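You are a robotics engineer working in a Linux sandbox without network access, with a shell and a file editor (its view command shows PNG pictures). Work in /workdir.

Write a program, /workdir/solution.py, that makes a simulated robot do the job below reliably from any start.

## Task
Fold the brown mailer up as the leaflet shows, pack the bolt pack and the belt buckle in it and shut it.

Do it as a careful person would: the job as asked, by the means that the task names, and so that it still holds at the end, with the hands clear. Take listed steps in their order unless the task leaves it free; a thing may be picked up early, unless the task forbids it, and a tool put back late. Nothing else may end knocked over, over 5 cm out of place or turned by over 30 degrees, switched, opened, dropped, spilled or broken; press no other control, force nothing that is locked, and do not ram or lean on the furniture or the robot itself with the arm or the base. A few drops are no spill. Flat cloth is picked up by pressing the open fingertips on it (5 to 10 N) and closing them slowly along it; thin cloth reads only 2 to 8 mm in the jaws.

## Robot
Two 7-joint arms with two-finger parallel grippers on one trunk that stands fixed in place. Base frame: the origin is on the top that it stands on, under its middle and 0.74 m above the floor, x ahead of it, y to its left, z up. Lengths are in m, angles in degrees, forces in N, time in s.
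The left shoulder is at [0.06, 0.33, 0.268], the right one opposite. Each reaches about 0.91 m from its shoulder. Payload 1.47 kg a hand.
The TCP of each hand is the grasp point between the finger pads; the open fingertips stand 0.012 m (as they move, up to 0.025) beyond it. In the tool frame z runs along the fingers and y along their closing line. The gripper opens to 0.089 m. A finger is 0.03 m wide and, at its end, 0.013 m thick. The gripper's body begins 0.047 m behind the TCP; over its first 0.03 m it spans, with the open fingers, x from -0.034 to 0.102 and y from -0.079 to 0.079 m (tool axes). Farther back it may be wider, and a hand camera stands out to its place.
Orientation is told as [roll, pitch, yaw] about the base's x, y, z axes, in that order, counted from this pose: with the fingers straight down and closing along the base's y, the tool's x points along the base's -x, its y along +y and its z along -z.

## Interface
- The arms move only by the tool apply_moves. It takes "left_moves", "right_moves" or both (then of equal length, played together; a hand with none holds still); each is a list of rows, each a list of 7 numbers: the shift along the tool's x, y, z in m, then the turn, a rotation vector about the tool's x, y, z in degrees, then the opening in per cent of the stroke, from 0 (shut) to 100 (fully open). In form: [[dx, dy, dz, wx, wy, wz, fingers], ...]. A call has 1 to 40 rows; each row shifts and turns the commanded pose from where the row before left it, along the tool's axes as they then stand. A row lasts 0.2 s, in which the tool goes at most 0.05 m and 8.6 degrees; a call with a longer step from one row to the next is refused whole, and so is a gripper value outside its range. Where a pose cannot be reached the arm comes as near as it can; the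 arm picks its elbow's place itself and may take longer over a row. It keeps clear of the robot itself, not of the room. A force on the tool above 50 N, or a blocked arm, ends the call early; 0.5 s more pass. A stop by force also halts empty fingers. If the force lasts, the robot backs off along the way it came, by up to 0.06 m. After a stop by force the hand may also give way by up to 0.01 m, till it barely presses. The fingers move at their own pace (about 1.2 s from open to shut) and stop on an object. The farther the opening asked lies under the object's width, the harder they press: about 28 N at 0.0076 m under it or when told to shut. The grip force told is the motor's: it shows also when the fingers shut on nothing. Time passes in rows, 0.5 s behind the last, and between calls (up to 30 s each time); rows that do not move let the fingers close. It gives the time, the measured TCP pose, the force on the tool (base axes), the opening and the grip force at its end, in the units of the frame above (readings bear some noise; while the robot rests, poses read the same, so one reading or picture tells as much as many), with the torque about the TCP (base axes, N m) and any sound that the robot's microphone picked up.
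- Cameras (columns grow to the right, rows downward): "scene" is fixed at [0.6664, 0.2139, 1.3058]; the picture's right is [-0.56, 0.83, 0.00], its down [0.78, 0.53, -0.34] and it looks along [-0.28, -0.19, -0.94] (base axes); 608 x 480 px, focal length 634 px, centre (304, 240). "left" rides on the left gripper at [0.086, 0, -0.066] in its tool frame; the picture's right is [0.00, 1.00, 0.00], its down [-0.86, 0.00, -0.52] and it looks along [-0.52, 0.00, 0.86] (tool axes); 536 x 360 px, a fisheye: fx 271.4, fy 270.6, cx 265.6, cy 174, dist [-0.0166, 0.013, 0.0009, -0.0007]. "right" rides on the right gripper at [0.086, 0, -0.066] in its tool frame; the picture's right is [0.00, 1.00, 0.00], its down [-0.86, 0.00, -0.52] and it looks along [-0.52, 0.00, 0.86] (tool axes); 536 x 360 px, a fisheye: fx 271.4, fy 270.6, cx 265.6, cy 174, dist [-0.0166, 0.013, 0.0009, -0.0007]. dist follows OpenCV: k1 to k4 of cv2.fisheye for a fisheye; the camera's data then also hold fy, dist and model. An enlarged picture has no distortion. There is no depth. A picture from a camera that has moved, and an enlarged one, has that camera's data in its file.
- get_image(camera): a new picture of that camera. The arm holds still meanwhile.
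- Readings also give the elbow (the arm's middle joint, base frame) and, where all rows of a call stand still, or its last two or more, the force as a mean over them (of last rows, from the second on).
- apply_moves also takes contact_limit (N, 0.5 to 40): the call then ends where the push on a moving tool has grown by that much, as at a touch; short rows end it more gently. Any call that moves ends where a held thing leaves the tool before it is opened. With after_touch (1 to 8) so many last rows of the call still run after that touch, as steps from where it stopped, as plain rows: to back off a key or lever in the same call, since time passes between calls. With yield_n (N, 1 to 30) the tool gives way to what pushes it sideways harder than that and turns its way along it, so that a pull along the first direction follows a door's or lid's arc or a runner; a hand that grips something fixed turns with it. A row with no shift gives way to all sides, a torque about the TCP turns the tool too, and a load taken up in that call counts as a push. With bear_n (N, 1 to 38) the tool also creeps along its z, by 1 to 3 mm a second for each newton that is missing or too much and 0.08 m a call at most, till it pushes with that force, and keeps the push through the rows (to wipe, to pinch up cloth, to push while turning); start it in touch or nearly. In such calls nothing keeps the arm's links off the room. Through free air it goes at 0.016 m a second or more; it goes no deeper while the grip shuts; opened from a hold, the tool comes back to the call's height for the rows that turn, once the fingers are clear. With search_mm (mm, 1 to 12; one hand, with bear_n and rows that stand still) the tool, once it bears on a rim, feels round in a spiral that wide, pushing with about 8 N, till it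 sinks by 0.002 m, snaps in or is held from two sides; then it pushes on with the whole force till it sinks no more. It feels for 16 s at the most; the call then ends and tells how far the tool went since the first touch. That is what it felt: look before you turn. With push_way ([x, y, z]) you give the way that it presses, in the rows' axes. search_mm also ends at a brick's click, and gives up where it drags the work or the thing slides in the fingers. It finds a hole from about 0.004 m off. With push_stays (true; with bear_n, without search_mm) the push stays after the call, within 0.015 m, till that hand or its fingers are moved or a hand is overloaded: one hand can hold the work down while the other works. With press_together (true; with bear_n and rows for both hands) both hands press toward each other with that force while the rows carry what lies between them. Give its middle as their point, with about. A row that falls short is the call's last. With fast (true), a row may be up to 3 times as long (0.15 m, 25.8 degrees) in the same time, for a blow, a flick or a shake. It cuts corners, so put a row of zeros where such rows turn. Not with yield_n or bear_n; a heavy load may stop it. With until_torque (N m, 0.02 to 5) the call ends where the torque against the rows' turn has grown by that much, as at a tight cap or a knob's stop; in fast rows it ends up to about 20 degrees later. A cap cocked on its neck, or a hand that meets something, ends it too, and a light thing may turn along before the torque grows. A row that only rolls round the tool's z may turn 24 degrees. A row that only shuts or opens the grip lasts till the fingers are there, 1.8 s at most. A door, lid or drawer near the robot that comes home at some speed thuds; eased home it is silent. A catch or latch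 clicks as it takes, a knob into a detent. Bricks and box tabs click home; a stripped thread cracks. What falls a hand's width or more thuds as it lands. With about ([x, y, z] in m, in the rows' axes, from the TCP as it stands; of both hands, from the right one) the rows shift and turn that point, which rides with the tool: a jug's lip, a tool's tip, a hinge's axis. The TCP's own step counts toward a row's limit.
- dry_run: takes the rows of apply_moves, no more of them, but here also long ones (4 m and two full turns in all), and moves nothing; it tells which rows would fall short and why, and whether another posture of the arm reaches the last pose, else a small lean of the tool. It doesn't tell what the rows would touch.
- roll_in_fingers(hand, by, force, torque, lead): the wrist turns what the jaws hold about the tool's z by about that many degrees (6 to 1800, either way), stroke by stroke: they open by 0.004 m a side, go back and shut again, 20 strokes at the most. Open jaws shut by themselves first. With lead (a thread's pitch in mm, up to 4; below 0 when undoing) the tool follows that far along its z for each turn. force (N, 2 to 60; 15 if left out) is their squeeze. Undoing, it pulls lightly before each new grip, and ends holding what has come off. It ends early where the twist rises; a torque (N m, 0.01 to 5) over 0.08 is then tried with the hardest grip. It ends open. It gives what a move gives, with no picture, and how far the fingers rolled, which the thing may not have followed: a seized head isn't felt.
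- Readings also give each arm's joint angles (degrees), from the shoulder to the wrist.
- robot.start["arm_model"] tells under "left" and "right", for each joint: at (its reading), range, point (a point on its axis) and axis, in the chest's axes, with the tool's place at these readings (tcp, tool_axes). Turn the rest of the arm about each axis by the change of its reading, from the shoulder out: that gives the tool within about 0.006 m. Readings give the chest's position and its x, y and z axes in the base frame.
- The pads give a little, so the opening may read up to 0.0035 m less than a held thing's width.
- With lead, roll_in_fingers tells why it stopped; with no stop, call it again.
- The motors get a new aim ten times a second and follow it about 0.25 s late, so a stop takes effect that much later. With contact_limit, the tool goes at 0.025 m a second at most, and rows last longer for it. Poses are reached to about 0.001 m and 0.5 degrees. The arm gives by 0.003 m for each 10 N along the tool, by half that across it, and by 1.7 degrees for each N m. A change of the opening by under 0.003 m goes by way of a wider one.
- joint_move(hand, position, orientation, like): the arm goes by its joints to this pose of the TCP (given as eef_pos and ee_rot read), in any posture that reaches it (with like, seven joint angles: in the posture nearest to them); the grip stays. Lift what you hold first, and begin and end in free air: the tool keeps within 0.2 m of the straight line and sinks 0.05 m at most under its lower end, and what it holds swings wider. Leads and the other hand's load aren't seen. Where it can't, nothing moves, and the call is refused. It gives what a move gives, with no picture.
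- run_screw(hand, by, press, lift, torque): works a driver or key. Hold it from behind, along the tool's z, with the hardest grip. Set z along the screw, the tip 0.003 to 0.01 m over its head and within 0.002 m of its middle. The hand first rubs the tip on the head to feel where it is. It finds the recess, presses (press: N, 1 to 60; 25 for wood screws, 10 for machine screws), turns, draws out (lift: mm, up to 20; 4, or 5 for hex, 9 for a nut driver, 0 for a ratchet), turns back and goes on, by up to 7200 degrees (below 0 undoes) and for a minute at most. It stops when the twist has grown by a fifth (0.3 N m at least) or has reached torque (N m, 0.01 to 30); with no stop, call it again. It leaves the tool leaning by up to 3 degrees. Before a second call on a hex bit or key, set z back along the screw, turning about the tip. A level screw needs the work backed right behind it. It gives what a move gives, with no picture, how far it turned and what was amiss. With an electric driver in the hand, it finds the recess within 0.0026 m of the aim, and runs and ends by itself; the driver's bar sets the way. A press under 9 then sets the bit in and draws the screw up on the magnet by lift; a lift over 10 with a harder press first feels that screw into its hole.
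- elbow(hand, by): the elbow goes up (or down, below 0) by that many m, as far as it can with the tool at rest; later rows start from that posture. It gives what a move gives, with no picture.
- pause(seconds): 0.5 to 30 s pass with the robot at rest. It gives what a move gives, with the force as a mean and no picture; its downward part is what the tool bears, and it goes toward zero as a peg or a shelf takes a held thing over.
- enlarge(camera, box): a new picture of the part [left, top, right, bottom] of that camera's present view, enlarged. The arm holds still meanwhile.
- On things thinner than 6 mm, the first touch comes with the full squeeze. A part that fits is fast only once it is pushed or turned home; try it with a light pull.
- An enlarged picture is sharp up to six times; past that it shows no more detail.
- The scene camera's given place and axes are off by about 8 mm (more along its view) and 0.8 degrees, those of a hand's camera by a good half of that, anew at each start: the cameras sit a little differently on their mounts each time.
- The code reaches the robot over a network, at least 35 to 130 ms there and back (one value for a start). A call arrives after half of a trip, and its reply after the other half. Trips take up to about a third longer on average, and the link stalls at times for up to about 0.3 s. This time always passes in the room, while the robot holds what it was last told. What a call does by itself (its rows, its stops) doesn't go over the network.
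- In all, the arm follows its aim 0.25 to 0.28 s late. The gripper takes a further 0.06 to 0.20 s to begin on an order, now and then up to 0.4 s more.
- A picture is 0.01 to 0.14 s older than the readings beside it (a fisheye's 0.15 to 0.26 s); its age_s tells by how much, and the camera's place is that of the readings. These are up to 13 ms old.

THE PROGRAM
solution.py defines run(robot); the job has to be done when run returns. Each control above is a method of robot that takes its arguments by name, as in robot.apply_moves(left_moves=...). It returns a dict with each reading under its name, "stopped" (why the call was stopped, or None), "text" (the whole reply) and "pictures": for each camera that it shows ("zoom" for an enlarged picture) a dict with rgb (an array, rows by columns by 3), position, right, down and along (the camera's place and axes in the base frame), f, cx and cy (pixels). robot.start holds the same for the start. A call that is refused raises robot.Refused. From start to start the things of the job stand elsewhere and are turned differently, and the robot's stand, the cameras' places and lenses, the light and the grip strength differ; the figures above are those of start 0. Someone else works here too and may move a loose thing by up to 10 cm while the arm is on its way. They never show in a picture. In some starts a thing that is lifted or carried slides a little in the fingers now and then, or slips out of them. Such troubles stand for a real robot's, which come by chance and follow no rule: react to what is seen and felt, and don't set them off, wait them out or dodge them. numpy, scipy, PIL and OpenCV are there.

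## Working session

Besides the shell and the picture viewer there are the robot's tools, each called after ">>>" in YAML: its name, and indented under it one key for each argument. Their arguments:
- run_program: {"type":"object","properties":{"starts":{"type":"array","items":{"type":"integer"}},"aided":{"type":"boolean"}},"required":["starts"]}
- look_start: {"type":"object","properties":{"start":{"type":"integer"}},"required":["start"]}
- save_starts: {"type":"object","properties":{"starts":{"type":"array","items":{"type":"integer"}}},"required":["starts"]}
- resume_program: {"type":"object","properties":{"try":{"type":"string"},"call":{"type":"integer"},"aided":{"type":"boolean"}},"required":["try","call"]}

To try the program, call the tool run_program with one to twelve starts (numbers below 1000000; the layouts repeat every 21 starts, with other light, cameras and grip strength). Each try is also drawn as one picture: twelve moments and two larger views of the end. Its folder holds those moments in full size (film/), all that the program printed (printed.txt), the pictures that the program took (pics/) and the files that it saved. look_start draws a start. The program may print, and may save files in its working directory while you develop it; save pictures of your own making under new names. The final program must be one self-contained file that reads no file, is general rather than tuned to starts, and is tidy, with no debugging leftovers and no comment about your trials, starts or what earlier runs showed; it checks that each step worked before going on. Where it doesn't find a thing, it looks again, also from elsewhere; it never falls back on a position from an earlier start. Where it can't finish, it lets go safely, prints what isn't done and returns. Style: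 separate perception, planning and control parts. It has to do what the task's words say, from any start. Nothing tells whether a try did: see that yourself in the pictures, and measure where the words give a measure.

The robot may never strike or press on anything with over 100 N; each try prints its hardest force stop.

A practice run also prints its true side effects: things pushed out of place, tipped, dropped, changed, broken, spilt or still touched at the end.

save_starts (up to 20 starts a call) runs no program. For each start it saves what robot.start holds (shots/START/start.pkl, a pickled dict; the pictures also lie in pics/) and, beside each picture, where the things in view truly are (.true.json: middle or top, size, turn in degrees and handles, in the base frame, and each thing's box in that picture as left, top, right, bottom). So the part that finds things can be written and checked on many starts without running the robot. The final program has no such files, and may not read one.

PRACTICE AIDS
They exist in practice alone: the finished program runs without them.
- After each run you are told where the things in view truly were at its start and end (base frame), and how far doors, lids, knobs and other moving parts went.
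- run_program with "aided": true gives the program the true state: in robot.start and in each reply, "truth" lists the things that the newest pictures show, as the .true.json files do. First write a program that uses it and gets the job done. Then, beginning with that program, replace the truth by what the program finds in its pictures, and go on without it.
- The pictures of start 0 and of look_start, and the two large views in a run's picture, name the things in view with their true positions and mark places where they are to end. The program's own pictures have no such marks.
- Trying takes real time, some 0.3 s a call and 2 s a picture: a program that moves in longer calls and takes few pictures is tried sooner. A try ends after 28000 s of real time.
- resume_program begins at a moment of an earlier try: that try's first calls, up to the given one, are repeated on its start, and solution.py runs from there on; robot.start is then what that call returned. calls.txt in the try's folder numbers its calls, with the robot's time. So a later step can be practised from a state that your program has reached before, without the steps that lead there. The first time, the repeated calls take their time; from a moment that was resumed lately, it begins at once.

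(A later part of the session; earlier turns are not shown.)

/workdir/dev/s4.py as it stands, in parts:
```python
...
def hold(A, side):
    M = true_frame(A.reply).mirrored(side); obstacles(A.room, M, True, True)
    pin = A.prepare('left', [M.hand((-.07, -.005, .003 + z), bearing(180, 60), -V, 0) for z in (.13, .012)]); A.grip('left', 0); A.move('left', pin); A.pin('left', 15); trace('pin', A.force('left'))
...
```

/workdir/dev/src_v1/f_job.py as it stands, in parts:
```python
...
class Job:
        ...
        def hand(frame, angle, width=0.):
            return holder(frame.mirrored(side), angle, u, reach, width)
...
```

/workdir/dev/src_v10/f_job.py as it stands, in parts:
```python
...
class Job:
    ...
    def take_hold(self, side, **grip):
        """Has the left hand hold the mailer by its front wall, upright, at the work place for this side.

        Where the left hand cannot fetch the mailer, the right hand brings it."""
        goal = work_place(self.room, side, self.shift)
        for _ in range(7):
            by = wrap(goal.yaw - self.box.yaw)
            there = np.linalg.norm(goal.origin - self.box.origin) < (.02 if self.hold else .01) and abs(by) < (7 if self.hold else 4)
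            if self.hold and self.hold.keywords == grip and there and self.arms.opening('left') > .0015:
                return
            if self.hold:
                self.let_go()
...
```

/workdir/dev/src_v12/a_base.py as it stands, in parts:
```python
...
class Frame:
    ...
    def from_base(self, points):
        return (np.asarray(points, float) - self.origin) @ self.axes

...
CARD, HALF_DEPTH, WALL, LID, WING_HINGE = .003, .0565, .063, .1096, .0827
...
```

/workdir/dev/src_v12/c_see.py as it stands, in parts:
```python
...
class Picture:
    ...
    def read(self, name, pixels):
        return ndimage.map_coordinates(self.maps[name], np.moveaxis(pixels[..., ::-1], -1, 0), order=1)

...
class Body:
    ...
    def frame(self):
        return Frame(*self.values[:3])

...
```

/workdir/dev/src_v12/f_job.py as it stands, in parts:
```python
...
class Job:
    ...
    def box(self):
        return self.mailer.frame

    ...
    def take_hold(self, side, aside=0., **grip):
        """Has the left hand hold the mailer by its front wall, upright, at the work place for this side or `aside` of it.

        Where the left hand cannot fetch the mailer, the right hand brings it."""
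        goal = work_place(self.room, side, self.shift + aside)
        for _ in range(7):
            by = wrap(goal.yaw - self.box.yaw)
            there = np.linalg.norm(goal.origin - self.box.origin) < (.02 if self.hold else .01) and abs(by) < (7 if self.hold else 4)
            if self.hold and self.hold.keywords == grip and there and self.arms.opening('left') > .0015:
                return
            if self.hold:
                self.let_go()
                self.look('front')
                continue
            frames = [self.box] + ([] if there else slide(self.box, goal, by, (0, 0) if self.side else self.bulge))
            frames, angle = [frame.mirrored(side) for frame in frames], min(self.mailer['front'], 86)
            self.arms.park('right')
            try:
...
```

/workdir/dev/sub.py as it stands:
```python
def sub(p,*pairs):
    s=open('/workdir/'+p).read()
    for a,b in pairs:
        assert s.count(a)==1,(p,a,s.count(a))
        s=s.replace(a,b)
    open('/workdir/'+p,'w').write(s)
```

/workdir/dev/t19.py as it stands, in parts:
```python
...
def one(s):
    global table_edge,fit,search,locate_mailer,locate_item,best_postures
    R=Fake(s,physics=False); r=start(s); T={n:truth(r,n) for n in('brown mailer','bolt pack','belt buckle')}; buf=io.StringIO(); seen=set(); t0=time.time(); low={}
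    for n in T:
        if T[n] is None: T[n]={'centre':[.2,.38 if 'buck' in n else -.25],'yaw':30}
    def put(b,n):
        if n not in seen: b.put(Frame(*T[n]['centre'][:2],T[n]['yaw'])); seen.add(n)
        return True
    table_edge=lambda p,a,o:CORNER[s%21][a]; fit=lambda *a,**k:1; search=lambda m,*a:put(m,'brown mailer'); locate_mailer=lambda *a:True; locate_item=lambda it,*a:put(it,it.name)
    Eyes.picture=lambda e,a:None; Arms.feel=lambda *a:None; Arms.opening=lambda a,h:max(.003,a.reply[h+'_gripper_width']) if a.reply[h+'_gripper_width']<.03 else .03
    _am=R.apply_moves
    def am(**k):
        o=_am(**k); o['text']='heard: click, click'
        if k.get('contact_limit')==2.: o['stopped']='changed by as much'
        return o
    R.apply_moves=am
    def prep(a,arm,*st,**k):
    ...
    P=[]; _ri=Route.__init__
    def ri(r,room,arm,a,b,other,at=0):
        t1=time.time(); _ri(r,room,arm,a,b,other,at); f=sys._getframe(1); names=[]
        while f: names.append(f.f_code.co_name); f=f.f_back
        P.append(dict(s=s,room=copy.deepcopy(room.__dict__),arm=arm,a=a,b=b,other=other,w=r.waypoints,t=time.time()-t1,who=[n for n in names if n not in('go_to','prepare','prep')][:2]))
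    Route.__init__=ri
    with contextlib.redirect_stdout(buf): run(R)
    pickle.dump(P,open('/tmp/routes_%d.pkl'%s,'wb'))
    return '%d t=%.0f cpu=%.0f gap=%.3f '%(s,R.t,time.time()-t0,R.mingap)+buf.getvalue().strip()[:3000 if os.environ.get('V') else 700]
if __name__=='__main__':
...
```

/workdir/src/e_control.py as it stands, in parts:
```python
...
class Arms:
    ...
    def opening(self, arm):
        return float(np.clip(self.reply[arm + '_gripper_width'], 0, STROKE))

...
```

```bash
cd /workdir; grep -n "def step_aside" -A22 src/d_strokes.py; grep -n "def work_place" -A10 src/d_strokes.py; grep -n "def way_round" -A30 src/d_strokes.py; grep -n "def cramped" -A16 src/d_strokes.py;  grep -n "def carry_stroke" -A16 src/d_strokes.py; grep -n "OVER_ITEMS" src/d_strokes.py; cat src/e_control.py | sed -n 1,215p
```

```text
285:def step_aside(room, shift, item):
286-    """How far beside its work place the mailer leaves enough room for a hand round this item."""
287-    def gap(aside):
288-        return min(box_gap(work_place(room, 1, shift + aside).from_base(hand), *TRAY).min(), .04)
289-    hand = item.frame.to_base([(item.grip + along, across, 0) for along in (-.025, .025) for across in (-.08, 0, .08)])
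290-    return 0 if item.level else max((0, -.04, .04, -.08, .08), key=gap)
291-
292-
293-def cramped(box, item, others):
294-    """Whether a wall of the mailer or another item is where a finger has to go."""
295-    fingers = item.frame.to_base([(item.grip, across, .01) for across in (-.04, .04)])
296-    if item.level:
297-        return (np.abs(box.from_base(fingers)[:, :2]) > (.084, .054)).any()
298-    return any(cdist(fingers, other.rim()[:, 0]).min() < .02 for other in others if not other.level)
299-
300-
301-def free_spots(room, box, item, others):
302-    """Places on the table from where the item is easily packed, whichever way it lies."""
303-    front = min(.29, room.front - .065)
304-    spots = [(front, box.y + .27), (.21, box.y + .24), (front, box.y + .33), (front, box.y - .23), (front, box.y - .29)]
305-    return [spot for spot in spots if np.linalg.norm(spot - item.values[:2]) > .03
306-            and all(np.linalg.norm(spot - other.values[:2]) > .12 for other in others)]
307-
31:def work_place(room, side, shift):
32-    """Where the mailer stands while this side is worked on: its flap then overhangs the table's edge."""
33-    if side > 0:
34-        return Frame(min(.29, room.front - .06), shift - .07, -60)
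35-    return Frame(room.front - .092, shift - .085, 147)
36-
37-
38-def way_round(room, box, items):
39-    """The shift of the work places and the bulge of the slide to the first, such that the card keeps clear of the items."""
40-    outline = np.array([(*point, 0) for panel in PANELS.values() for a, b in zip(panel[3], panel[3][1:])
41-                        for point in np.linspace(a, b, 5)])
38:def way_round(room, box, items):
39-    """The shift of the work places and the bulge of the slide to the first, such that the card keeps clear of the items."""
40-    outline = np.array([(*point, 0) for panel in PANELS.values() for a, b in zip(panel[3], panel[3][1:])
41-                        for point in np.linspace(a, b, 5)])
42-    low = outline[(np.abs(outline[:, 1]) < .12) & (outline[:, 0] < 0)]
43-
44-    def merit(shift, bulge):
45-        first = work_place(room, 1, shift)
46-        swept = [frame.to_base(outline) for frame in slide(box, first, -((box.yaw - first.yaw) % 360), bulge)[3:]]
47-        swept = np.concatenate(swept + [work_place(room, -1, shift).to_base(low)])
48-        gap = min(np.linalg.norm(swept - item.frame.origin, axis=1).min() - item.size[0] / 2 for item in items)
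49-        return min(gap, .025) - .2 * shift - .02 * np.linalg.norm(np.subtract(bulge, (.06, -.02)))
50-    return max(((shift, (x, y)) for shift in (0, .02, .04, .06) for x in (.03, .06) for y in (-.05, -.02, .01)), key=lambda w: merit(*w))
51-
52-
53-def parking(arm, width):
54-    return [Frame(0, 0, 0).hand((.45, -handedness(arm) * y, .25), UP, U, width) for y in (.36, .28)]
55-
56-
57-def view_stroke(target, azimuth, elevation, distance, roll, width):
58-    """Sets the hand's camera off from the target by that bearing and distance, with the target clear of the fingers."""
59-    R = Frame(0, 0, 0).hand((0, 0, 0), bearing(azimuth, elevation + 17), bearing(azimuth, elevation - 73)).R
60-    R = turn(bearing(azimuth, elevation), roll) @ R
61-    return dict(view=[Hand(target + distance * bearing(azimuth, elevation) - R @ (.086, 0, -.066), R, width)])
62-
63-
64-def pinch_place(room, box):
65-    """Where the flat blank has to lie for its front wall to be pinched."""
66-    return Frame(room.front - .066, np.clip(box.y, -.12, .05), np.clip(box.yaw, 35, 50))
67-
68-
293:def cramped(box, item, others):
294-    """Whether a wall of the mailer or another item is where a finger has to go."""
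295-    fingers = item.frame.to_base([(item.grip, across, .01) for across in (-.04, .04)])
296-    if item.level:
297-        return (np.abs(box.from_base(fingers)[:, :2]) > (.084, .054)).any()
298-    return any(cdist(fingers, other.rim()[:, 0]).min() < .02 for other in others if not other.level)
299-
300-
301-def free_spots(room, box, item, others):
302-    """Places on the table from where the item is easily packed, whichever way it lies."""
303-    front = min(.29, room.front - .065)
304-    spots = [(front, box.y + .27), (.21, box.y + .24), (front, box.y + .33), (front, box.y - .23), (front, box.y - .29)]
305-    return [spot for spot in spots if np.linalg.norm(spot - item.values[:2]) > .03
306-            and all(np.linalg.norm(spot - other.values[:2]) > .12 for other in others)]
307-
308-
309-def shove_strokes(room, box, item, others):
104:def carry_stroke(frames, angle, grip):
105-    """Grips the front wall, which stands at about `angle`, and slides the mailer through the frames."""
106-    start = holder(frames[0], 86, .05, **grip).shifted(frames[0].axes @ (0, -.04 * cos(angle), 0))
107-    end = holder(frames[-1], 86, .04, **grip)
108-    return dict(approach=[start.backed(.07), start],
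109-                carry=[holder(frame, 90, **grip) for frame in frames],
110-                leave=[holder(frames[-1], 86, **grip), end, end.backed(.08)])
111-
112-
113-def lid_stroke(box, start, **ways):
114-    """Pinches the lid's wing and leads the back wall and the lid from `start` through these pairs of their angles."""
115-    def pinch(angles, width=0.):
116-        return box.hand(on_lid(.108, *angles, .072), U, slant(angles[1]), width)
117-    first, last = pinch(start, .04), pinch(ways['ease'][-1], .04)
118-    return dict(approach=[first.backed(.05).shifted(.08 * UP), first.backed(.05), first],
119-                **{name: [pinch(angles) for angles in way] for name, way in ways.items()}, leave=[last, last.backed(.06)])
120-
7:OVER_ITEMS = dict(reach=.036)          # a grip on the front wall that stays above what is packed


# ====================================================================== control

class Arms:
    """Moves the arms and keeps the newest readings."""

    def __init__(self, robot, room):
        self.robot, self.room, self.reply = robot, room, robot.start
        self.aim = {}
        for arm in OTHER:
            self.aim[arm] = self.measured(arm)
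        self.clicks = 0
        self.begun = {arm: self.joints(arm) for arm in OTHER}      # the posture in which the present stroke began
        self.shunned = {arm: [] for arm in OTHER}                  # such postures from which the arm did not get through

    def note(self, reply):
        self.reply = reply
        self.clicks += sum(line.count('click') for line in reply['text'].splitlines() if 'heard' in line)

    def measured(self, arm):
        R = Rotation.from_euler('xyz', self.reply[arm + '_ee_rot'], degrees=True).as_matrix() @ FINGERS_DOWN
        width = self.aim[arm].width if arm in self.aim else self.opening(arm)
        return Hand(self.reply[arm + '_eef_pos'], R, width)

    def joints(self, arm):
        return np.array(self.reply[arm + '_joint angles'], float)

    def opening(self, arm):
        return float(np.clip(self.reply[arm + '_gripper_width'], 0, STROKE))

    def force(self, arm):
        return np.array(self.reply[arm + '_ft_force'], float)

    def rows(self, arm, path):
        rows = []
        for last, hand in zip([self.aim[arm]] + path, path):
            spin = np.degrees(Rotation.from_matrix(last.R.T @ hand.R).as_rotvec())
            rows.append([float(x) for x in (*last.R.T @ (hand.p - last.p), *spin, min(100, 100 * hand.width / STROKE))])
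        return {arm + '_moves': rows}

    def gets_through(self, arm, stroke, other_stays=True):
        """Asks the robot itself, and moves nothing."""
        text = self.robot.dry_run(**self.rows(arm, whole(stroke)))['text']
        return 'fall short' not in text or 'other arm' in text and not other_stays

    def move(self, arm, path, step=.012, swing=5, carrying=False, **options):
        """Takes the hand along the path. Tells whether a touch, where one was asked for, ended the move.

        Card may slide out of the fingers, unless the hand is carrying."""
        hands = between([self.aim[arm]] + list(path), step, swing)
        while hands:
            batch, hands = hands[:40], hands[40:]
            self.note(self.robot.apply_moves(**self.rows(arm, batch), **options))
            self.aim[arm] = batch[-1]
            stopped = self.reply['stopped'] or ''
            short = 'out of reach' in self.reply['text']
            if stopped or short:
                self.aim[arm] = self.measured(arm)
            if short or 'blocked' in stopped:
                self.shunned[arm].append(self.begun[arm])
            if 'changed by as much' in stopped:
                return True
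            if 'left the tool' in stopped and not carrying:
                row = re.search(r'row (\d+)', stopped)
                hands = between([self.aim[arm]] + batch[int(row[1]) - 1 if row else -1:] + hands, step, swing)
            elif stopped or short:
                raise Trouble(f'the {arm} arm did not get through: {stopped or "it fell short"}')
        return False

    def reach(self, arm, path, limit=5.):
        """Takes the hand along a path that should be free, and stops if it meets something."""
        if self.move(arm, path, step=.005, contact_limit=limit):
            raise Trouble(f'the {arm} hand has met something in its way')

    def grip(self, arm, width):
        if abs(width - self.aim[arm].width) > .001:
            self.move(arm, [self.aim[arm].opened(width)])

    def postures(self, arm, paths, other, at, margin):
        """Yields the index of a path and a posture to begin it in, the most comfortable first."""
        for score, index, first in best_postures(self.room, arm, paths, self.joints(arm), other, at):
            if score > margin and (len(paths[index]) == 1 or all(np.abs(first - bad).max() > 20 for bad in self.shunned[arm])):
                yield index, first

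    def comfort(self, arm, first, path, other, at):
        track, arrived = follow(arm, first, path)
        return comfort(self.room, arm, track, other, at)[0] if arrived[0] else -np.inf

    def prepare(self, arm, *strokes, either_way=False, at=AT_WORK, margin=.004, aside=-np.inf, clear_of=None):
        """Brings the hand to the start of one of the strokes, in a posture that suits all of it, and gives that stroke.

        With either_way, the hand may also be turned by half a turn about the fingers. The whole arm starts at least
        `aside` out on its own side, and clear of the other arm as it stands or, with clear_of, as it is going to."""
        if self.in_work(arm):
            self.withdraw(arm)
        if either_way:
            strokes += tuple({name: [hand.flipped() for hand in path] for name, path in s.items()} for s in strokes)
        paths, other = [whole(stroke) for stroke in strokes], self.joints(OTHER[arm])
        found = self.postures(arm, paths, other if clear_of is None else clear_of, at, margin)
        for index, first in islice((way for way in found if outwards(arm, way[1]) > aside), 5):
            if self.go_to(arm, first, paths[index][0]):
                as_planned = np.abs(self.joints(arm) - first).max() < 10
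                if len(paths[index]) == 1 or ((as_planned or self.comfort(arm, self.joints(arm), paths[index], other, at) > 0)
                                              and self.gets_through(arm, strokes[index], other_stays=False)):
                    return strokes[index]
                self.shunned[arm].append(first)
        raise NoWay(f'the {arm} arm finds no way to its work')

    def prepare_past(self, arm, strokes, at, margin):
        """Like prepare, but the other arm first goes to where it leaves the most room."""
        paths, other = [whole(stroke) for stroke in strokes], OTHER[arm]
        for index, first in islice(self.postures(arm, paths, None, at, margin), 1):
            places = [[hand] for place in parking(other, 0.) for hand in (place, place.flipped())]
            parked = [q for _, _, q in best_postures(self.room, other, places, self.joints(other), first, IN_AIR) if outwards(other, q) > .13]
            if parked and self.comfort(arm, first, paths[index], parked[0], at) > margin:
                self.park(other, first)
                return self.prepare(arm, *strokes, at=at, margin=margin)
        raise NoWay(f'the {arm} arm does not reach its work')

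    def park(self, arm, clear_of=None):
        """Takes the arm out of the other's way."""
        places = parking(arm, self.aim[arm].width)
        if clear_of is not None or min(np.linalg.norm(place.p - self.aim[arm].p) for place in places) > .02:
            self.prepare(arm, *(dict(park=[place]) for place in places), either_way=True, at=IN_AIR, aside=.13, clear_of=clear_of)

    def leave_shelf(self):
        """Brings the left arm round the shelf's post, if it is behind it. What remains undone is left to the next route."""
        for posture in ROUND_THE_POST if self.room.behind_post(self.joints('left')) else ():
            (p,), (R,) = tool_pose('left', posture)
            if not self.go_to('left', posture, Hand(p, R, self.aim['left'].width)):
                return

    def go_to(self, arm, posture, hand):
        """Takes the arm round all obstacles to the posture that has its hand at `hand`. Tells whether there was a way.

        The robot may take up another posture than it is asked to, so plain ones are preferred and each leg is checked."""
        for attempt in range(5):
            route = Route(self.room, arm, self.joints(arm), posture, self.joints(OTHER[arm]), attempt)
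            if attempt < 2 and any(oddness(arm, waypoint)[0] > 15 for waypoint in route.waypoints[:-1]):
                continue
            for waypoint in route.waypoints:
                if route.clearance(self.joints(arm), waypoint)[0] < .8 * route.wanted:
                    break
                last = waypoint is route.waypoints[-1]
                try:
                    self.swing(arm, waypoint, hand if last else None)
                except self.robot.Refused:
                    if last:
                        return False
                    break
                if last:
                    self.begun[arm] = posture
                    self.grip(arm, hand.width)
                    return True
            else:
                break
        return False

    def swing(self, arm, posture, hand=None):
        """Goes to the posture by the joints, with the hand just at `hand` if that is given. A stopped arm goes back."""
        def go(posture, hand=None):
            (p,), (R,) = tool_pose(arm, posture) if hand is None else ([hand.p], [hand.R])
            self.note(self.robot.joint_move(hand=arm, position=p.tolist(), orientation=roll_pitch_yaw(R), like=posture.tolist()))
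            self.aim[arm] = self.measured(arm) if self.reply['stopped'] else Hand(p, R, self.aim[arm].width)
            return self.reply['stopped']
        before = self.joints(arm)
        stopped = go(posture, hand)
        if stopped:
            go(before)
            raise Trouble(f'the {arm} arm was stopped on its way: {stopped}')

    def wait(self, seconds):
        self.note(self.robot.pause(seconds=seconds))

    def feel(self, arm, what, low, high):
        """Checks by the opening that the shut fingers hold what they should."""
        if self.opening(arm) > high:
            self.wait(1)
        if not low < self.opening(arm) < high:
            raise Trouble(f'the {arm} hand has not got {what}')

    def in_work(self, arm):
        return self.room.depth_in_work(self.aim[arm].p) > .008

    def withdraw(self, arm):
        """Opens the fingers and draws the hand out of the work, backwards or else upwards."""
        self.grip(arm, min(STROKE, max(self.opening(arm) + .012, .035)))
        back = -self.aim[arm].R[:, 2]
        for way in (back, UP, unit(UP + U), unit(back + UP)):
            path = [self.aim[arm], self.aim[arm].shifted(.08 * way)]
            gaps = self.room.gaps(arm, follow(arm, self.joints(arm), path)[0][:, 0], None)[:len(self.room.fixed)].min(0)
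            if gaps.min() < min(.004, gaps[0] - .001):
                continue
            try:
                self.move(arm, path[1:], step=.008)
            except (Trouble, self.robot.Refused) as trouble:
                print(trouble)
            if not self.in_work(arm):
                return
        raise Trouble(f'the {arm} hand does not come free')


class Eyes:
    """Takes the hands' cameras to where they see things."""

    def __init__(self, arms):
        self.arms, self.mounts = arms, {arm: np.zeros(6) for arm in OTHER}

    def picture(self, arm):
        self.arms.wait(.5)
        data = self.arms.robot.get_image(camera=arm)['pictures'][arm]
        return Picture(data, self.mounts[arm], robot_spheres(self.arms.reply))

    def pictures(self, arm, target, bearings, distance, rolls=(0, 180, 90, -90)):
```

```bash
cd /workdir; export OMP_NUM_THREADS=1 OPENBLAS_NUM_THREADS=1; sed -i 's/\[:3000 if/[:30000 if/' dev/t19.py; (V=lr python3 dev/t19.py "[5]" > /tmp/a.txt; grep -n "PICK\|SHOVE\|Trouble\|take_h" /tmp/a.txt | cut -c1-260 | head -30); sed -n 215,280p src/e_control.py; grep -n "def well_packed" -A8 src/d_strokes.py
```

```text
21: take_hold l [-45. -24.  45. 125.  17.  73.  -8.] -> [ 63.  24.  -2. 102.  -2.  59. -68.] 14 2.8stake_hold:l=14 shift 0 (0.06, -0.05) 
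28: take_hold l [-57. -25.  45. 126.  18.  73. -20.] -> [ -27.  -30.   87.  135. -130.  -33.  -35.] 23 0.5s
44: take_hold l [-45. -24.  45. 126.  18.  73.  -8.] -> [ 49.   0.  22. 137. 155. -25.  60.] 26 1.8s
62: prepare_past r [ 16. -33. -50. 137.  -9.  85. -90.] -> [  75.   46. -121.  156. -135.  -62.   -4.] 27 1.1sPICK r 0 1 box 
69: prepare_past r [ 65. -26. -49. 125. -20.  74.  25.] -> [  68.   24.    9.  102.   -4.   54. -118.] 15 1.7sprepare_past:r=15 PICK r 0 1 box 
73: park r [ 54. -21.  -0. 135.  -0.  65.   0.] -> [ 29. -17. -20. 126.  -6.  70.  13.] 40 0.1s-take_hl0   why 0.002 [ 67.   4.  15. 132. 152. -28.  44.] [ 60. -13.  15. 146. 167. -27.  24.] J6min 12 J4 132-152 lim 8 fix0=0.002@21/22:s-15 fix8=0.002@0/22:s-7
75: take_hold r [ 29. -17. -20. 126.  -6.  70.  13.] -> [107. -66. -59. 162. -57.  74. -29.] 30 0.5s
77: park r [ 58. -41. -48. 152.  19.  54. -95.] -> [  74.  -32.  -54.  125.  -26.   76. -150.] 40 0.1s-take_hl0   why 0.004 [  -9.  -34.   58.  152. -125.  -35.  -54.] [  -5.  -34.   54.  152. -129.  -36.  -50.] J6min 13 J4 152-153 lim 28 
79: take_hold r [  74.  -32.  -54.  125.  -26.   76. -150.] -> [ 89. -24. -34. 155. -22.  44. -47.] 40 0.2s
81: park r [ 58. -41. -48. 152.  19.  54. -95.] -> [  74.  -32.  -54.  125.  -26.   76. -150.] 40 0.1s-take_hl0   why 0.004 [  -9.  -34.   58.  152. -125.  -35.  -54.] [  -5.  -34.   54.  152. -129.  -36.  -50.] J6min 13 J4 152-153 lim 28 
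83: take_hold r [  74.  -32.  -54.  125.  -26.   76. -150.] -> [ 89. -24. -34. 155. -22.  44. -47.] 40 0.2s
85: park r [ 58. -41. -48. 152.  19.  54. -95.] -> [  74.  -32.  -54.  125.  -26.   76. -150.] 40 0.1s-take_hl0   why 0.004 [  -9.  -34.   58.  152. -125.  -35.  -54.] [  -5.  -34.   54.  152. -129.  -36.  -50.] J6min 13 J4 152-153 lim 28 
87: take_hold r [  74.  -32.  -54.  125.  -26.   76. -150.] -> [ 89. -24. -34. 155. -22.  44. -47.] 40 0.2s
89: park r [ 58. -41. -48. 152.  19.  54. -95.] -> [  74.  -32.  -54.  125.  -26.   76. -150.] 40 0.1s-take_hl0   why 0.004 [  -9.  -34.   58.  152. -125.  -35.  -54.] [  -5.  -34.   54.  152. -129.  -36.  -50.] J6min 13 J4 152-153 lim 28 
91: take_hold r [  74.  -32.  -54.  125.  -26.   76. -150.] -> [ 89. -24. -34. 155. -22.  44. -47.] 40 0.2s
93: park r [ 58. -41. -48. 152.  19.  54. -95.] -> [  74.  -32.  -54.  125.  -26.   76. -150.] 40 0.1s-take_hl0   why 0.004 [  -9.  -34.   58.  152. -125.  -35.  -54.] [  -5.  -34.   54.  152. -129.  -36.  -50.] J6min 13 J4 152-153 lim 28 
95: take_hold r [  74.  -32.  -54.  125.  -26.   76. -150.] -> [ 89. -24. -34. 155. -22.  44. -47.] 40 0.2s
97: park r [ 58. -41. -48. 152.  19.  54. -95.] -> [  74.  -32.  -54.  125.  -26.   76. -150.] 40 0.1s-take_hl0   why 0.004 [  -9.  -34.   58.  152. -125.  -35.  -54.] [  -5.  -34.   54.  152. -129.  -36.  -50.] J6min 13 J4 152-153 lim 28 
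99: take_hold r [  74.  -32.  -54.  125.  -26.   76. -150.] -> [ 89. -24. -34. 155. -22.  44. -47.] 40 0.2s
100: pictures r [ 90. -26. -34. 154. -22.  46. -47.] -> [ 58. -41. -48. 152.  19.  54. -95.] 40 0.1sTrouble in packing the belt buckle: the mailer does not come to its work place
103: pictures r [ 58. -41. -48. 152.  19.  54. -95.] -> [ 60. -21.  -6. 135.  -2.  65.   2.] 40 0.1sTrouble in packing the belt buckle: the belt buckle is out of reach
106: pictures r [ 58. -41. -48. 152.  19.  54. -95.] -> [ 60. -21.  -6. 135.  -2.  65.   2.] 40 0.1sTrouble in packing the belt buckle: the belt buckle is out of reach
109: pictures r [ 58. -41. -48. 152.  19.  54. -95.] -> [ 60. -21.  -6. 135.  -2.  65.   2.] 40 0.1sTrouble in packing the belt buckle: the belt buckle is out of reach
112: pictures r [ 58. -41. -48. 152.  19.  54. -95.] -> [ 60. -21.  -6. 135.  -2.  65.   2.] 40 0.1sTrouble in packing the belt buckle: the belt buckle is out of reach
    def pictures(self, arm, target, bearings, distance, rolls=(0, 180, 90, -90)):
        """Pictures of the target, from each of the bearings that the arm can reach."""
        for azimuth, elevation in bearings:
            views = [view_stroke(np.array(target), azimuth, elevation, distance, roll, self.arms.aim[arm].width) for roll in rolls]
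            try:
                self.arms.prepare(arm, *views, at=IN_AIR, margin=.015)
                yield self.picture(arm)
            except NoWay:
                continue

    def calibrate(self, arm, mailer):
        """Finds the flat blank, and from several views of it how the camera truly sits on the hand. Gives the pictures."""
        views = ((-.11, (0, -30)), (0, (-100, -140, -70)), (.11, (0, -30)), (0, (100, 50)))
        for elevations in ((73, 60), (56, 66)):
            pictures = []
            for y, azimuths in views:
                bearings = [(handedness(arm) * a, e) for e in elevations for a in azimuths]
                pictures += islice(self.pictures(arm, (.22, handedness(arm) * y, 0), bearings, .38, rolls=(0,)), 1)
            self.mounts[arm][:] = 0
            if len(pictures) > 1:
                search(mailer, pictures, np.arange(.06, .38, .016), np.arange(-.26, .27, .016), range(0, 360, 9))
                if fit(mailer, pictures, mount=self.mounts[arm]) > .6:
                    return pictures
        raise Trouble('the flat blank is not found')

    def find_mailer(self, mailer, azimuth, folds):
        """Sees where the mailer is and how these folds stand. A fold that isn't as expected is seen from a second side too."""
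        target, expected, good = mailer.frame.to_base((0, .03, .02)), {key: mailer[key] for key in folds}, []
        bearings = [(azimuth + a, e) for a, e in ((0, 62), (30, 66), (-30, 66), (0, 48), (70, 70), (-70, 70))]
        for picture in self.pictures('right', target, bearings, .36):
            if locate_mailer(mailer, good + [picture], expected):
                if good or all(abs(mailer[key] - angle) < 15 for key, angle in expected.items()):
                    return
                good.append(picture)
        if not good:
            raise Trouble('the mailer is not found')

    def find_item(self, item, box, *likely):
        """Looks for the item round the likely places and then all along the table. Tells whether it is found."""
        along_table = sorted(((.2, y) for y in (-.4, -.17, -.04, .09, .2, .38)), key=lambda place: abs(place[1] - likely[0][1]))
        for middle in (*likely, *along_table):
            arm = 'left' if middle[1] > box.y + .05 else 'right'
            away = np.degrees(np.arctan2(middle[1] - SHOULDER[arm][1], middle[0] - SHOULDER[arm][0]))
            bearings = [(away + a, e) for a, e in ((0, 73), (60, 73), (-60, 73), (0, 55), (90, 55), (-90, 55))]
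            self.arms.park(OTHER[arm])
            for picture in islice(self.pictures(arm, (*middle[:2], 0), bearings, .32), 2):
                if locate_item(item, picture, middle, .16, box):
                    return True
        return False
279:def well_packed(box, item):
280-    """Whether the item lies in the mailer, clear of the tuck flap, of the lid's wings and, if it is tall, of the holding hand."""
281-    outline = box.from_base(item.rim()[:, 0])[:, :2]
282-    return (outline > (-.073 if item.size[2] < .03 else -.025, -.053)).all() and (outline < (.073, .064)).all()
283-
284-
285-def step_aside(room, shift, item):
286-    """How far beside its work place the mailer leaves enough room for a hand round this item."""
287-    def gap(aside):
```

```bash
cd /workdir; cat dev/sub.py; python3 - <<'E'
exec(open('dev/sub.py').read())
sub('src/f_job.py',
('''        """Has the left hand hold the mailer by its front wall, upright, at the work place for this side or `aside` of it.

        Where the left hand cannot fetch the mailer, the right hand brings it."""''',
'''        """Has the left hand hold the mailer by its front wall, upright, at the work place for this side.

        Where the left hand cannot fetch the mailer, the right hand brings it. A place `aside` needs no holding hand."""'''),
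('''            if self.hold and self.hold.keywords == grip and there and self.arms.opening('left') > .0015:
''','''            if there and (aside or self.hold and self.hold.keywords == grip and self.arms.opening('left') > .0015):
'''))
sub('dev/t19.py',("locate_item=lambda it,*a:put(it,it.name)","locate_item=lambda it,p,m,r,box:(put(it,it.name),setattr(it,'level',CARD*bool((np.abs(box.from_base(it.frame.origin)[:2])<(.09,.056)).all() and it.name in seen2)),seen2.add(it.name))[0]"),("seen=set();","seen=set(); seen2=set();"))
E
export OMP_NUM_THREADS=1 OPENBLAS_NUM_THREADS=1; time python3 dev/t19.py "[5,3]"; sed -n 1,140p src/c_see.py | head -5; grep -n "def locate_item" -A32 src/c_see.py
```

```text
def sub(p,*pairs):
    s=open('/workdir/'+p).read()
    for a,b in pairs:
        assert s.count(a)==1,(p,a,s.count(a))
        s=s.replace(a,b)
    open('/workdir/'+p,'w').write(s)
5 t=648 cpu=48 gap=0.015 -picturr0 -picturr0 -picturr0 -picturr0 drag -0.125 take_hold:l=14 shift 0 (0.06, -0.05) PICK r 0 1 box prepare_past:r=15 PICK r 0 1 box The mailer is folded, packed and shut.
3 t=720 cpu=81 gap=0.009 drag:r=12 drag -0.125 shift 0 (0.06, -0.02) take_hold:l=10 take_hold:l=13 PICK r 0 1 spot PICK l 0 1 box SHOVE r park:l=14 PICK r 0 1 box The mailer is folded, packed and shut.


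# ====================================================================== perception: pictures

def unclipped(rgb):
329:def locate_item(item, picture, middle, span, box):
330-    """Finds the item within `span` of `middle`, on the table or in the box. Tells whether it has."""
331-    best = 0, item.values.copy(), (item.size, item.slabs, item.marks), 0.
332-    for shape, least in zip(item.shapes, (.45, .65, .65)):
333-        item.size, item.slabs, item.marks = shape
334-        score = search(item, [picture], around(middle[0], span, .007), around(middle[1], span, .007), range(0, 360, 12))
335-        item.level = CARD * bool((np.abs(box.from_base(item.frame.origin)[:2]) < (.09, HALF_DEPTH)).all())
336-        if score > least:
337-            share, face_up = fit(item, [picture]), shape is item.shapes[0]
338-            if share > .45 and (face_up or score + share > max(1.35, best[0])):
339-                best = score + share, item.values.copy(), shape, item.level
340-            if face_up:
341-                break
342-    merit, item.values[:], (item.size, item.slabs, item.marks), item.level = best
343-    return merit > 0
344-
345-
346-def confirm_item(item, picture):
347-    """Tells whether the item still lies much as it did, and takes its exact place."""
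348-    x, y, yaw = item.values
349-    if search(item, [picture], around(x, .028, .007), around(y, .028, .007), around(yaw, 12, 6)) > .45 and fit(item, [picture]) > .45:
350-        return True
351-    item.values[:] = x, y, yaw
352-    return False
353-
354-
355-def table_edge(pictures, axis, others):
356-    """Where the table ends along the base's x or y, from lines of samples at `others` on the other axis."""
357-    steps = np.arange(.2, .7, .001)
358-    points = np.zeros((len(steps), len(others), 3))
359-    points[..., axis], points[..., 1 - axis] = steps[:, None], others
360-    drops = np.zeros(len(steps))
361-    for picture in pictures:
real	1m21.593s
user	2m2.688s
sys	0m5.077s
```

```bash
cd /workdir; cat src/[a-f]_*.py > solution.py; python3 -m py_compile solution.py && wc -l solution.py; rm -rf dev/src_v13; cp -r src dev/src_v13; cp solution.py dev/solution_v13.py
```

```text
1882 solution.py
```

>>> run_program:
  starts: [138,139,140,141,142,143,144,145,146,147,148,149]
  aided: false

```text
start 138: the program ran to its end; ended at 1060 s after 500 calls; force stops 0; side effects: none; picture: runs/077_start138/film.png
truly, at the start (base frame, m): brown mailer middle [0.198, 0.073, 0.002], turned 95.0 degrees; bolt pack middle [0.123, -0.202, 0.009], turned 47.0 degrees; brown mailer inside top [0.194, 0.072, 0.003], turned 95.0 degrees; belt buckle middle [0.222, 0.397, 0.011], turned 142.0 degrees; safety goggles middle [-0.04, 0.75, 0.328], turned 90.0 degrees; brown mailer left front ear middle [0.294, -0.035, 0.002], turned to -0.0 degrees (shut 90.0, open 0.0); brown mailer front wall middle [0.286, 0.08, 0.002], turned to 0.0 degrees (shut 90.0, open 0.0); ear defenders middle [-0.04, 1.05, 0.332], turned 90.0 degrees; brown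 mailer right front ear middle [0.275, 0.194, 0.002], turned to -0.0 degrees (shut 90.0, open 0.0); brown mailer left outer wall middle [0.209, -0.052, 0.002], turned to -0.0 degrees (shut 90.0, open 0.0); brown mailer left wall top middle [0.212, -0.087, 0.002], turned to 0.0 degrees (shut 90.0, open 0.0); brown mailer left inner wall middle [0.214, -0.121, 0.002], turned to 0.0 degrees (shut 90.0, open 0.0); brown mailer right outer wall middle [0.188, 0.197, 0.002], turned to -0.0 degrees (shut 90.0, open 0.0); brown mailer right wall top middle [0.185, 0.232, 0.002], turned to 0.0 degrees (shut 90.0, open 0.0)
truly, at the end (base frame, m): brown mailer middle [0.283, -0.066, 0.002], turned -64.0 degrees; bolt pack middle [0.304, -0.087, 0.012], turned -156.0 degrees; belt buckle middle [0.276, -0.037, 0.014], turned -151.0 degrees; memory key middle [0.28, -0.419, 0.014], turned 82.0 degrees; brown mailer right wall top middle [0.323, -0.147, 0.064], turned to 91.6 degrees (shut 90.0, open 0.0); memory key middle [0.28, -0.477, 0.014], turned 86.0 degrees; brown mailer right outer wall middle [0.325, -0.15, 0.033], turned to 89.5 degrees (shut 90.0, open 0.0); brown mailer right lid wing middle [0.323, -0.134, 0.042], turned to 96.8 degrees (shut 90.0, open 0.0); brown mailer right inner wall middle [0.321, -0.143, 0.033], turned to 87.7 degrees (shut 90.0, open 0.0); memory key middle [0.28, -0.535, 0.014], turned 90.0 degrees; switch slider middle [0.205, -0.419, 0.017], turned 102.0 degrees; switch slider middle [0.205, -0.477, 0.017], turned 96.0 degrees; brown mailer left back ear middle [0.274, 0.03, 0.033], turned to 89.5 degrees (shut 90.0, open 0.0); brown mailer left wall top middle [0.243, 0.015, 0.065], turned to 91.0 degrees (shut 90.0, open 0.0); brown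 mailer lid middle [0.289, -0.063, 0.065], turned to 93.4 degrees (shut 90.0, open 0.0); switch slider middle [0.205, -0.535, 0.017], turned 90.0 degrees
truly, parts that move: brown mailer left front ear turns from 90 (shut) to 0 (open) degrees: -0 at the start, -0 to 151.7 on the way, 89.5 at the end; brown mailer front wall turns from 90 (shut) to 0 (open) degrees: 0 at the start, 0 to 130.2 on the way, 87 at the end; brown mailer right front ear turns from 90 (shut) to 0 (open) degrees: -0 at the start, -0 to 151.7 on the way, 89.5 at the end; brown mailer left outer wall turns from 90 (shut) to 0 (open) degrees: -0 at the start, -0.6 to 90.4 on the way, 89.5 at the end; brown mailer left wall top turns from 90 (shut) to 0 (open) degrees: 0 at the start, 0 to 98.5 on the way, 91 at the end; brown mailer left inner wall turns from 90 (shut) to 0 (open) degrees: 0 at the start, 0 to 109.8 on the way, 88.4 at the end; brown mailer right outer wall turns from 90 (shut) to 0 (open) degrees: -0 at the start, -0 to 90.4 on the way, 89.5 at the end; brown mailer right wall top turns from 90 (shut) to 0 (open) degrees: 0 at the start, 0 to 99.3 on the way, 91.6 at the end
The mailer is folded, packed and shut.

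start 139: the program ran to its end; ended at 936 s after 431 calls; force stops 0; side effects: none; picture: runs/077_start139/film.png
truly, at the start (base frame, m): brown mailer middle [0.225, 0.038, 0.002], turned 70.0 degrees; bolt pack middle [0.26, -0.265, 0.009], turned -48.0 degrees; brown mailer inside top [0.222, 0.04, 0.003], turned 70.0 degrees; belt buckle middle [0.306, 0.333, 0.011], turned 110.0 degrees; brown mailer front wall middle [0.308, 0.008, 0.002], turned to 0.0 degrees (shut 90.0, open 0.0); brown mailer left front ear middle [0.267, -0.099, 0.002], turned to -0.0 degrees (shut 90.0, open 0.0); brown mailer right inner wall middle [0.293, 0.221, 0.002], turned to 0.0 degrees (shut 90.0, open 0.0); brown mailer right wall top middle [0.281, 0.188, 0.002], turned to 0.0 degrees (shut 90.0, open 0.0); brown mailer right front ear middle [0.346, 0.116, 0.002], turned to -0.0 degrees (shut 90.0, open 0.0); brown mailer right outer wall middle [0.269, 0.156, 0.002], turned to -0.0 degrees (shut 90.0, open 0.0); brown mailer right back ear middle [0.184, 0.176, 0.002], turned to 0.0 degrees (shut 90.0, open 0.0); brown mailer left outer wall middle [0.182, -0.079, 0.002], turned to -0.0 degrees (shut 90.0, open 0.0); brown mailer left wall top middle [0.17, -0.112, 0.002], turned to 0.0 degrees (shut 90.0, open 0.0); brown mailer left inner wall middle [0.158, -0.144, 0.002], turned to 0.0 degrees (shut 90.0, open 0.0); brown mailer right lid wing middle [0.098, 0.198, 0.002], turned to 0.0 degrees (shut 90.0, open 0.0)
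truly, at the end (base frame, m): bolt pack middle [0.302, -0.047, 0.012], turned -157.0 degrees; brown mailer inside top [0.284, -0.025, 0.003], turned -65.0 degrees; belt buckle middle [0.273, 0.005, 0.014], turned -153.0 degrees; brown mailer right wall top middle [0.318, -0.108, 0.065], turned to 88.1 degrees (shut 90.0, open 0.0); brown mailer right outer wall middle [0.319, -0.111, 0.033], turned to 89.5 degrees (shut 90.0, open 0.0); brown mailer right lid wing middle [0.316, -0.096, 0.042], turned to 99.8 degrees (shut 90.0, open 0.0); brown mailer right inner wall middle [0.316, -0.105, 0.034], turned to 91.3 degrees (shut 90.0, open 0.0); brown mailer right front ear middle [0.288, -0.122, 0.033], turned to 89.5 degrees (shut 90.0, open 0.0); brown mailer left back ear middle [0.272, 0.069, 0.033], turned to 89.5 degrees (shut 90.0, open 0.0); memory key middle [0.28, -0.469, 0.014], turned 82.0 degrees; brown mailer left wall top middle [0.242, 0.055, 0.064], turned to 91.2 degrees (shut 90.0, open 0.0); brown mailer lid middle [0.284, -0.025, 0.065], turned to 92.2 degrees (shut 90.0, open 0.0); brown mailer left lid wing middle [0.251, 0.046, 0.042], turned to 99.3 degrees (shut 90.0, open 0.0); brown mailer left outer wall middle [0.241, 0.058, 0.033], turned to 89.5 degrees (shut 90.0, open 0.0); brown mailer back wall middle [0.333, -0.002, 0.033], turned to 87.7 degrees (shut 90.0, open 0.0); brown mailer left inner wall middle [0.244, 0.052, 0.033], turned to 88.1 degrees (shut 90.0, open 0.0)
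truly, parts that move: brown mailer front wall turns from 90 (shut) to 0 (open) degrees: 0 at the start, 0 to 129.1 on the way, 86.8 at the end; brown mailer left front ear turns from 90 (shut) to 0 (open) degrees: -0 at the start, -0 to 152.5 on the way, 89.5 at the end; brown mailer right inner wall turns from 90 (shut) to 0 (open) degrees: 0 at the start, 0 to 110.1 on the way, 91.3 at the end; brown mailer right wall top turns from 90 (shut) to 0 (open) degrees: 0 at the start, 0 to 93.4 on the way, 88.1 at the end; brown mailer right front ear turns from 90 (shut) to 0 (open) degrees: -0 at the start, -0 to 152.8 on the way, 89.5 at the end; brown mailer right outer wall turns from 90 (shut) to 0 (open) degrees: -0 at the start, -0 to 90.4 on the way, 89.5 at the end; brown mailer right back ear turns from 90 (shut) to 0 (open) degrees: 0 at the start, -27.8 to 148.3 on the way, 89.5 at the end; brown mailer left outer wall turns from 90 (shut) to 0 (open) degrees: -0 at the start, -0.3 to 90.4 on the way, 89.5 at the end
The mailer is folded, packed and shut.

start 140: the program ran to its end; ended at 1012 s after 479 calls; force stops 0; side effects: none; picture: runs/077_start140/film.png
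truly, at the start (base frame, m): brown mailer middle [0.216, 0.062, 0.002], turned 71.0 degrees; bolt pack middle [0.129, -0.211, 0.009], turned -74.0 degrees; brown mailer inside top [0.213, 0.063, 0.003], turned 71.0 degrees; belt buckle middle [0.263, 0.376, 0.011], turned 87.0 degrees; brown mailer front wall middle [0.299, 0.033, 0.002], turned to 0.0 degrees (shut 90.0, open 0.0); brown mailer left front ear middle [0.261, -0.075, 0.002], turned to -0.0 degrees (shut 90.0, open 0.0); brown mailer right inner wall middle [0.28, 0.245, 0.002], turned to 0.0 degrees (shut 90.0, open 0.0); brown mailer right front ear middle [0.336, 0.142, 0.002], turned to -0.0 degrees (shut 90.0, open 0.0); brown mailer left outer wall middle [0.175, -0.056, 0.002], turned to -0.0 degrees (shut 90.0, open 0.0); brown mailer right wall top middle [0.269, 0.213, 0.002], turned to 0.0 degrees (shut 90.0, open 0.0); brown mailer left wall top middle [0.164, -0.089, 0.002], turned to 0.0 degrees (shut 90.0, open 0.0); brown mailer left inner wall middle [0.153, -0.122, 0.002], turned to 0.0 degrees (shut 90.0, open 0.0); brown mailer right outer wall middle [0.257, 0.18, 0.002], turned to -0.0 degrees (shut 90.0, open 0.0); brown mailer back wall middle [0.133, 0.091, 0.002], turned to -0.0 degrees (shut 90.0, open 0.0); brown mailer left back ear middle [0.097, -0.018, 0.002], turned to 0.0 degrees (shut 90.0, open 0.0); brown mailer right back ear middle [0.172, 0.199, 0.002], turned to 0.0 degrees (shut 90.0, open 0.0)
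truly, at the end (base frame, m): brown mailer middle [0.28, -0.068, 0.002], turned -63.0 degrees; bolt pack middle [0.302, -0.087, 0.012], turned -155.0 degrees; belt buckle middle [0.274, -0.041, 0.014], turned -153.0 degrees; memory key middle [0.28, -0.419, 0.014], turned 82.0 degrees; brown mailer right wall top middle [0.321, -0.149, 0.064], turned to 91.1 degrees (shut 90.0, open 0.0); memory key middle [0.28, -0.477, 0.014], turned 86.0 degrees; brown mailer right outer wall middle [0.323, -0.152, 0.033], turned to 89.5 degrees (shut 90.0, open 0.0); brown mailer right lid wing middle [0.321, -0.137, 0.042], turned to 96.5 degrees (shut 90.0, open 0.0); brown mailer right inner wall middle [0.32, -0.145, 0.033], turned to 88.3 degrees (shut 90.0, open 0.0); memory key middle [0.28, -0.535, 0.014], turned 90.0 degrees; switch slider middle [0.205, -0.419, 0.017], turned 102.0 degrees; switch slider middle [0.205, -0.477, 0.017], turned 96.0 degrees; brown mailer left back ear middle [0.269, 0.027, 0.033], turned to 89.5 degrees (shut 90.0, open 0.0); brown mailer lid middle [0.286, -0.066, 0.065], turned to 93.6 degrees (shut 90.0, open 0.0); brown mailer left wall top middle [0.239, 0.012, 0.065], turned to 90.7 degrees (shut 90.0, open 0.0); switch slider middle [0.205, -0.535, 0.017], turned 90.0 degrees
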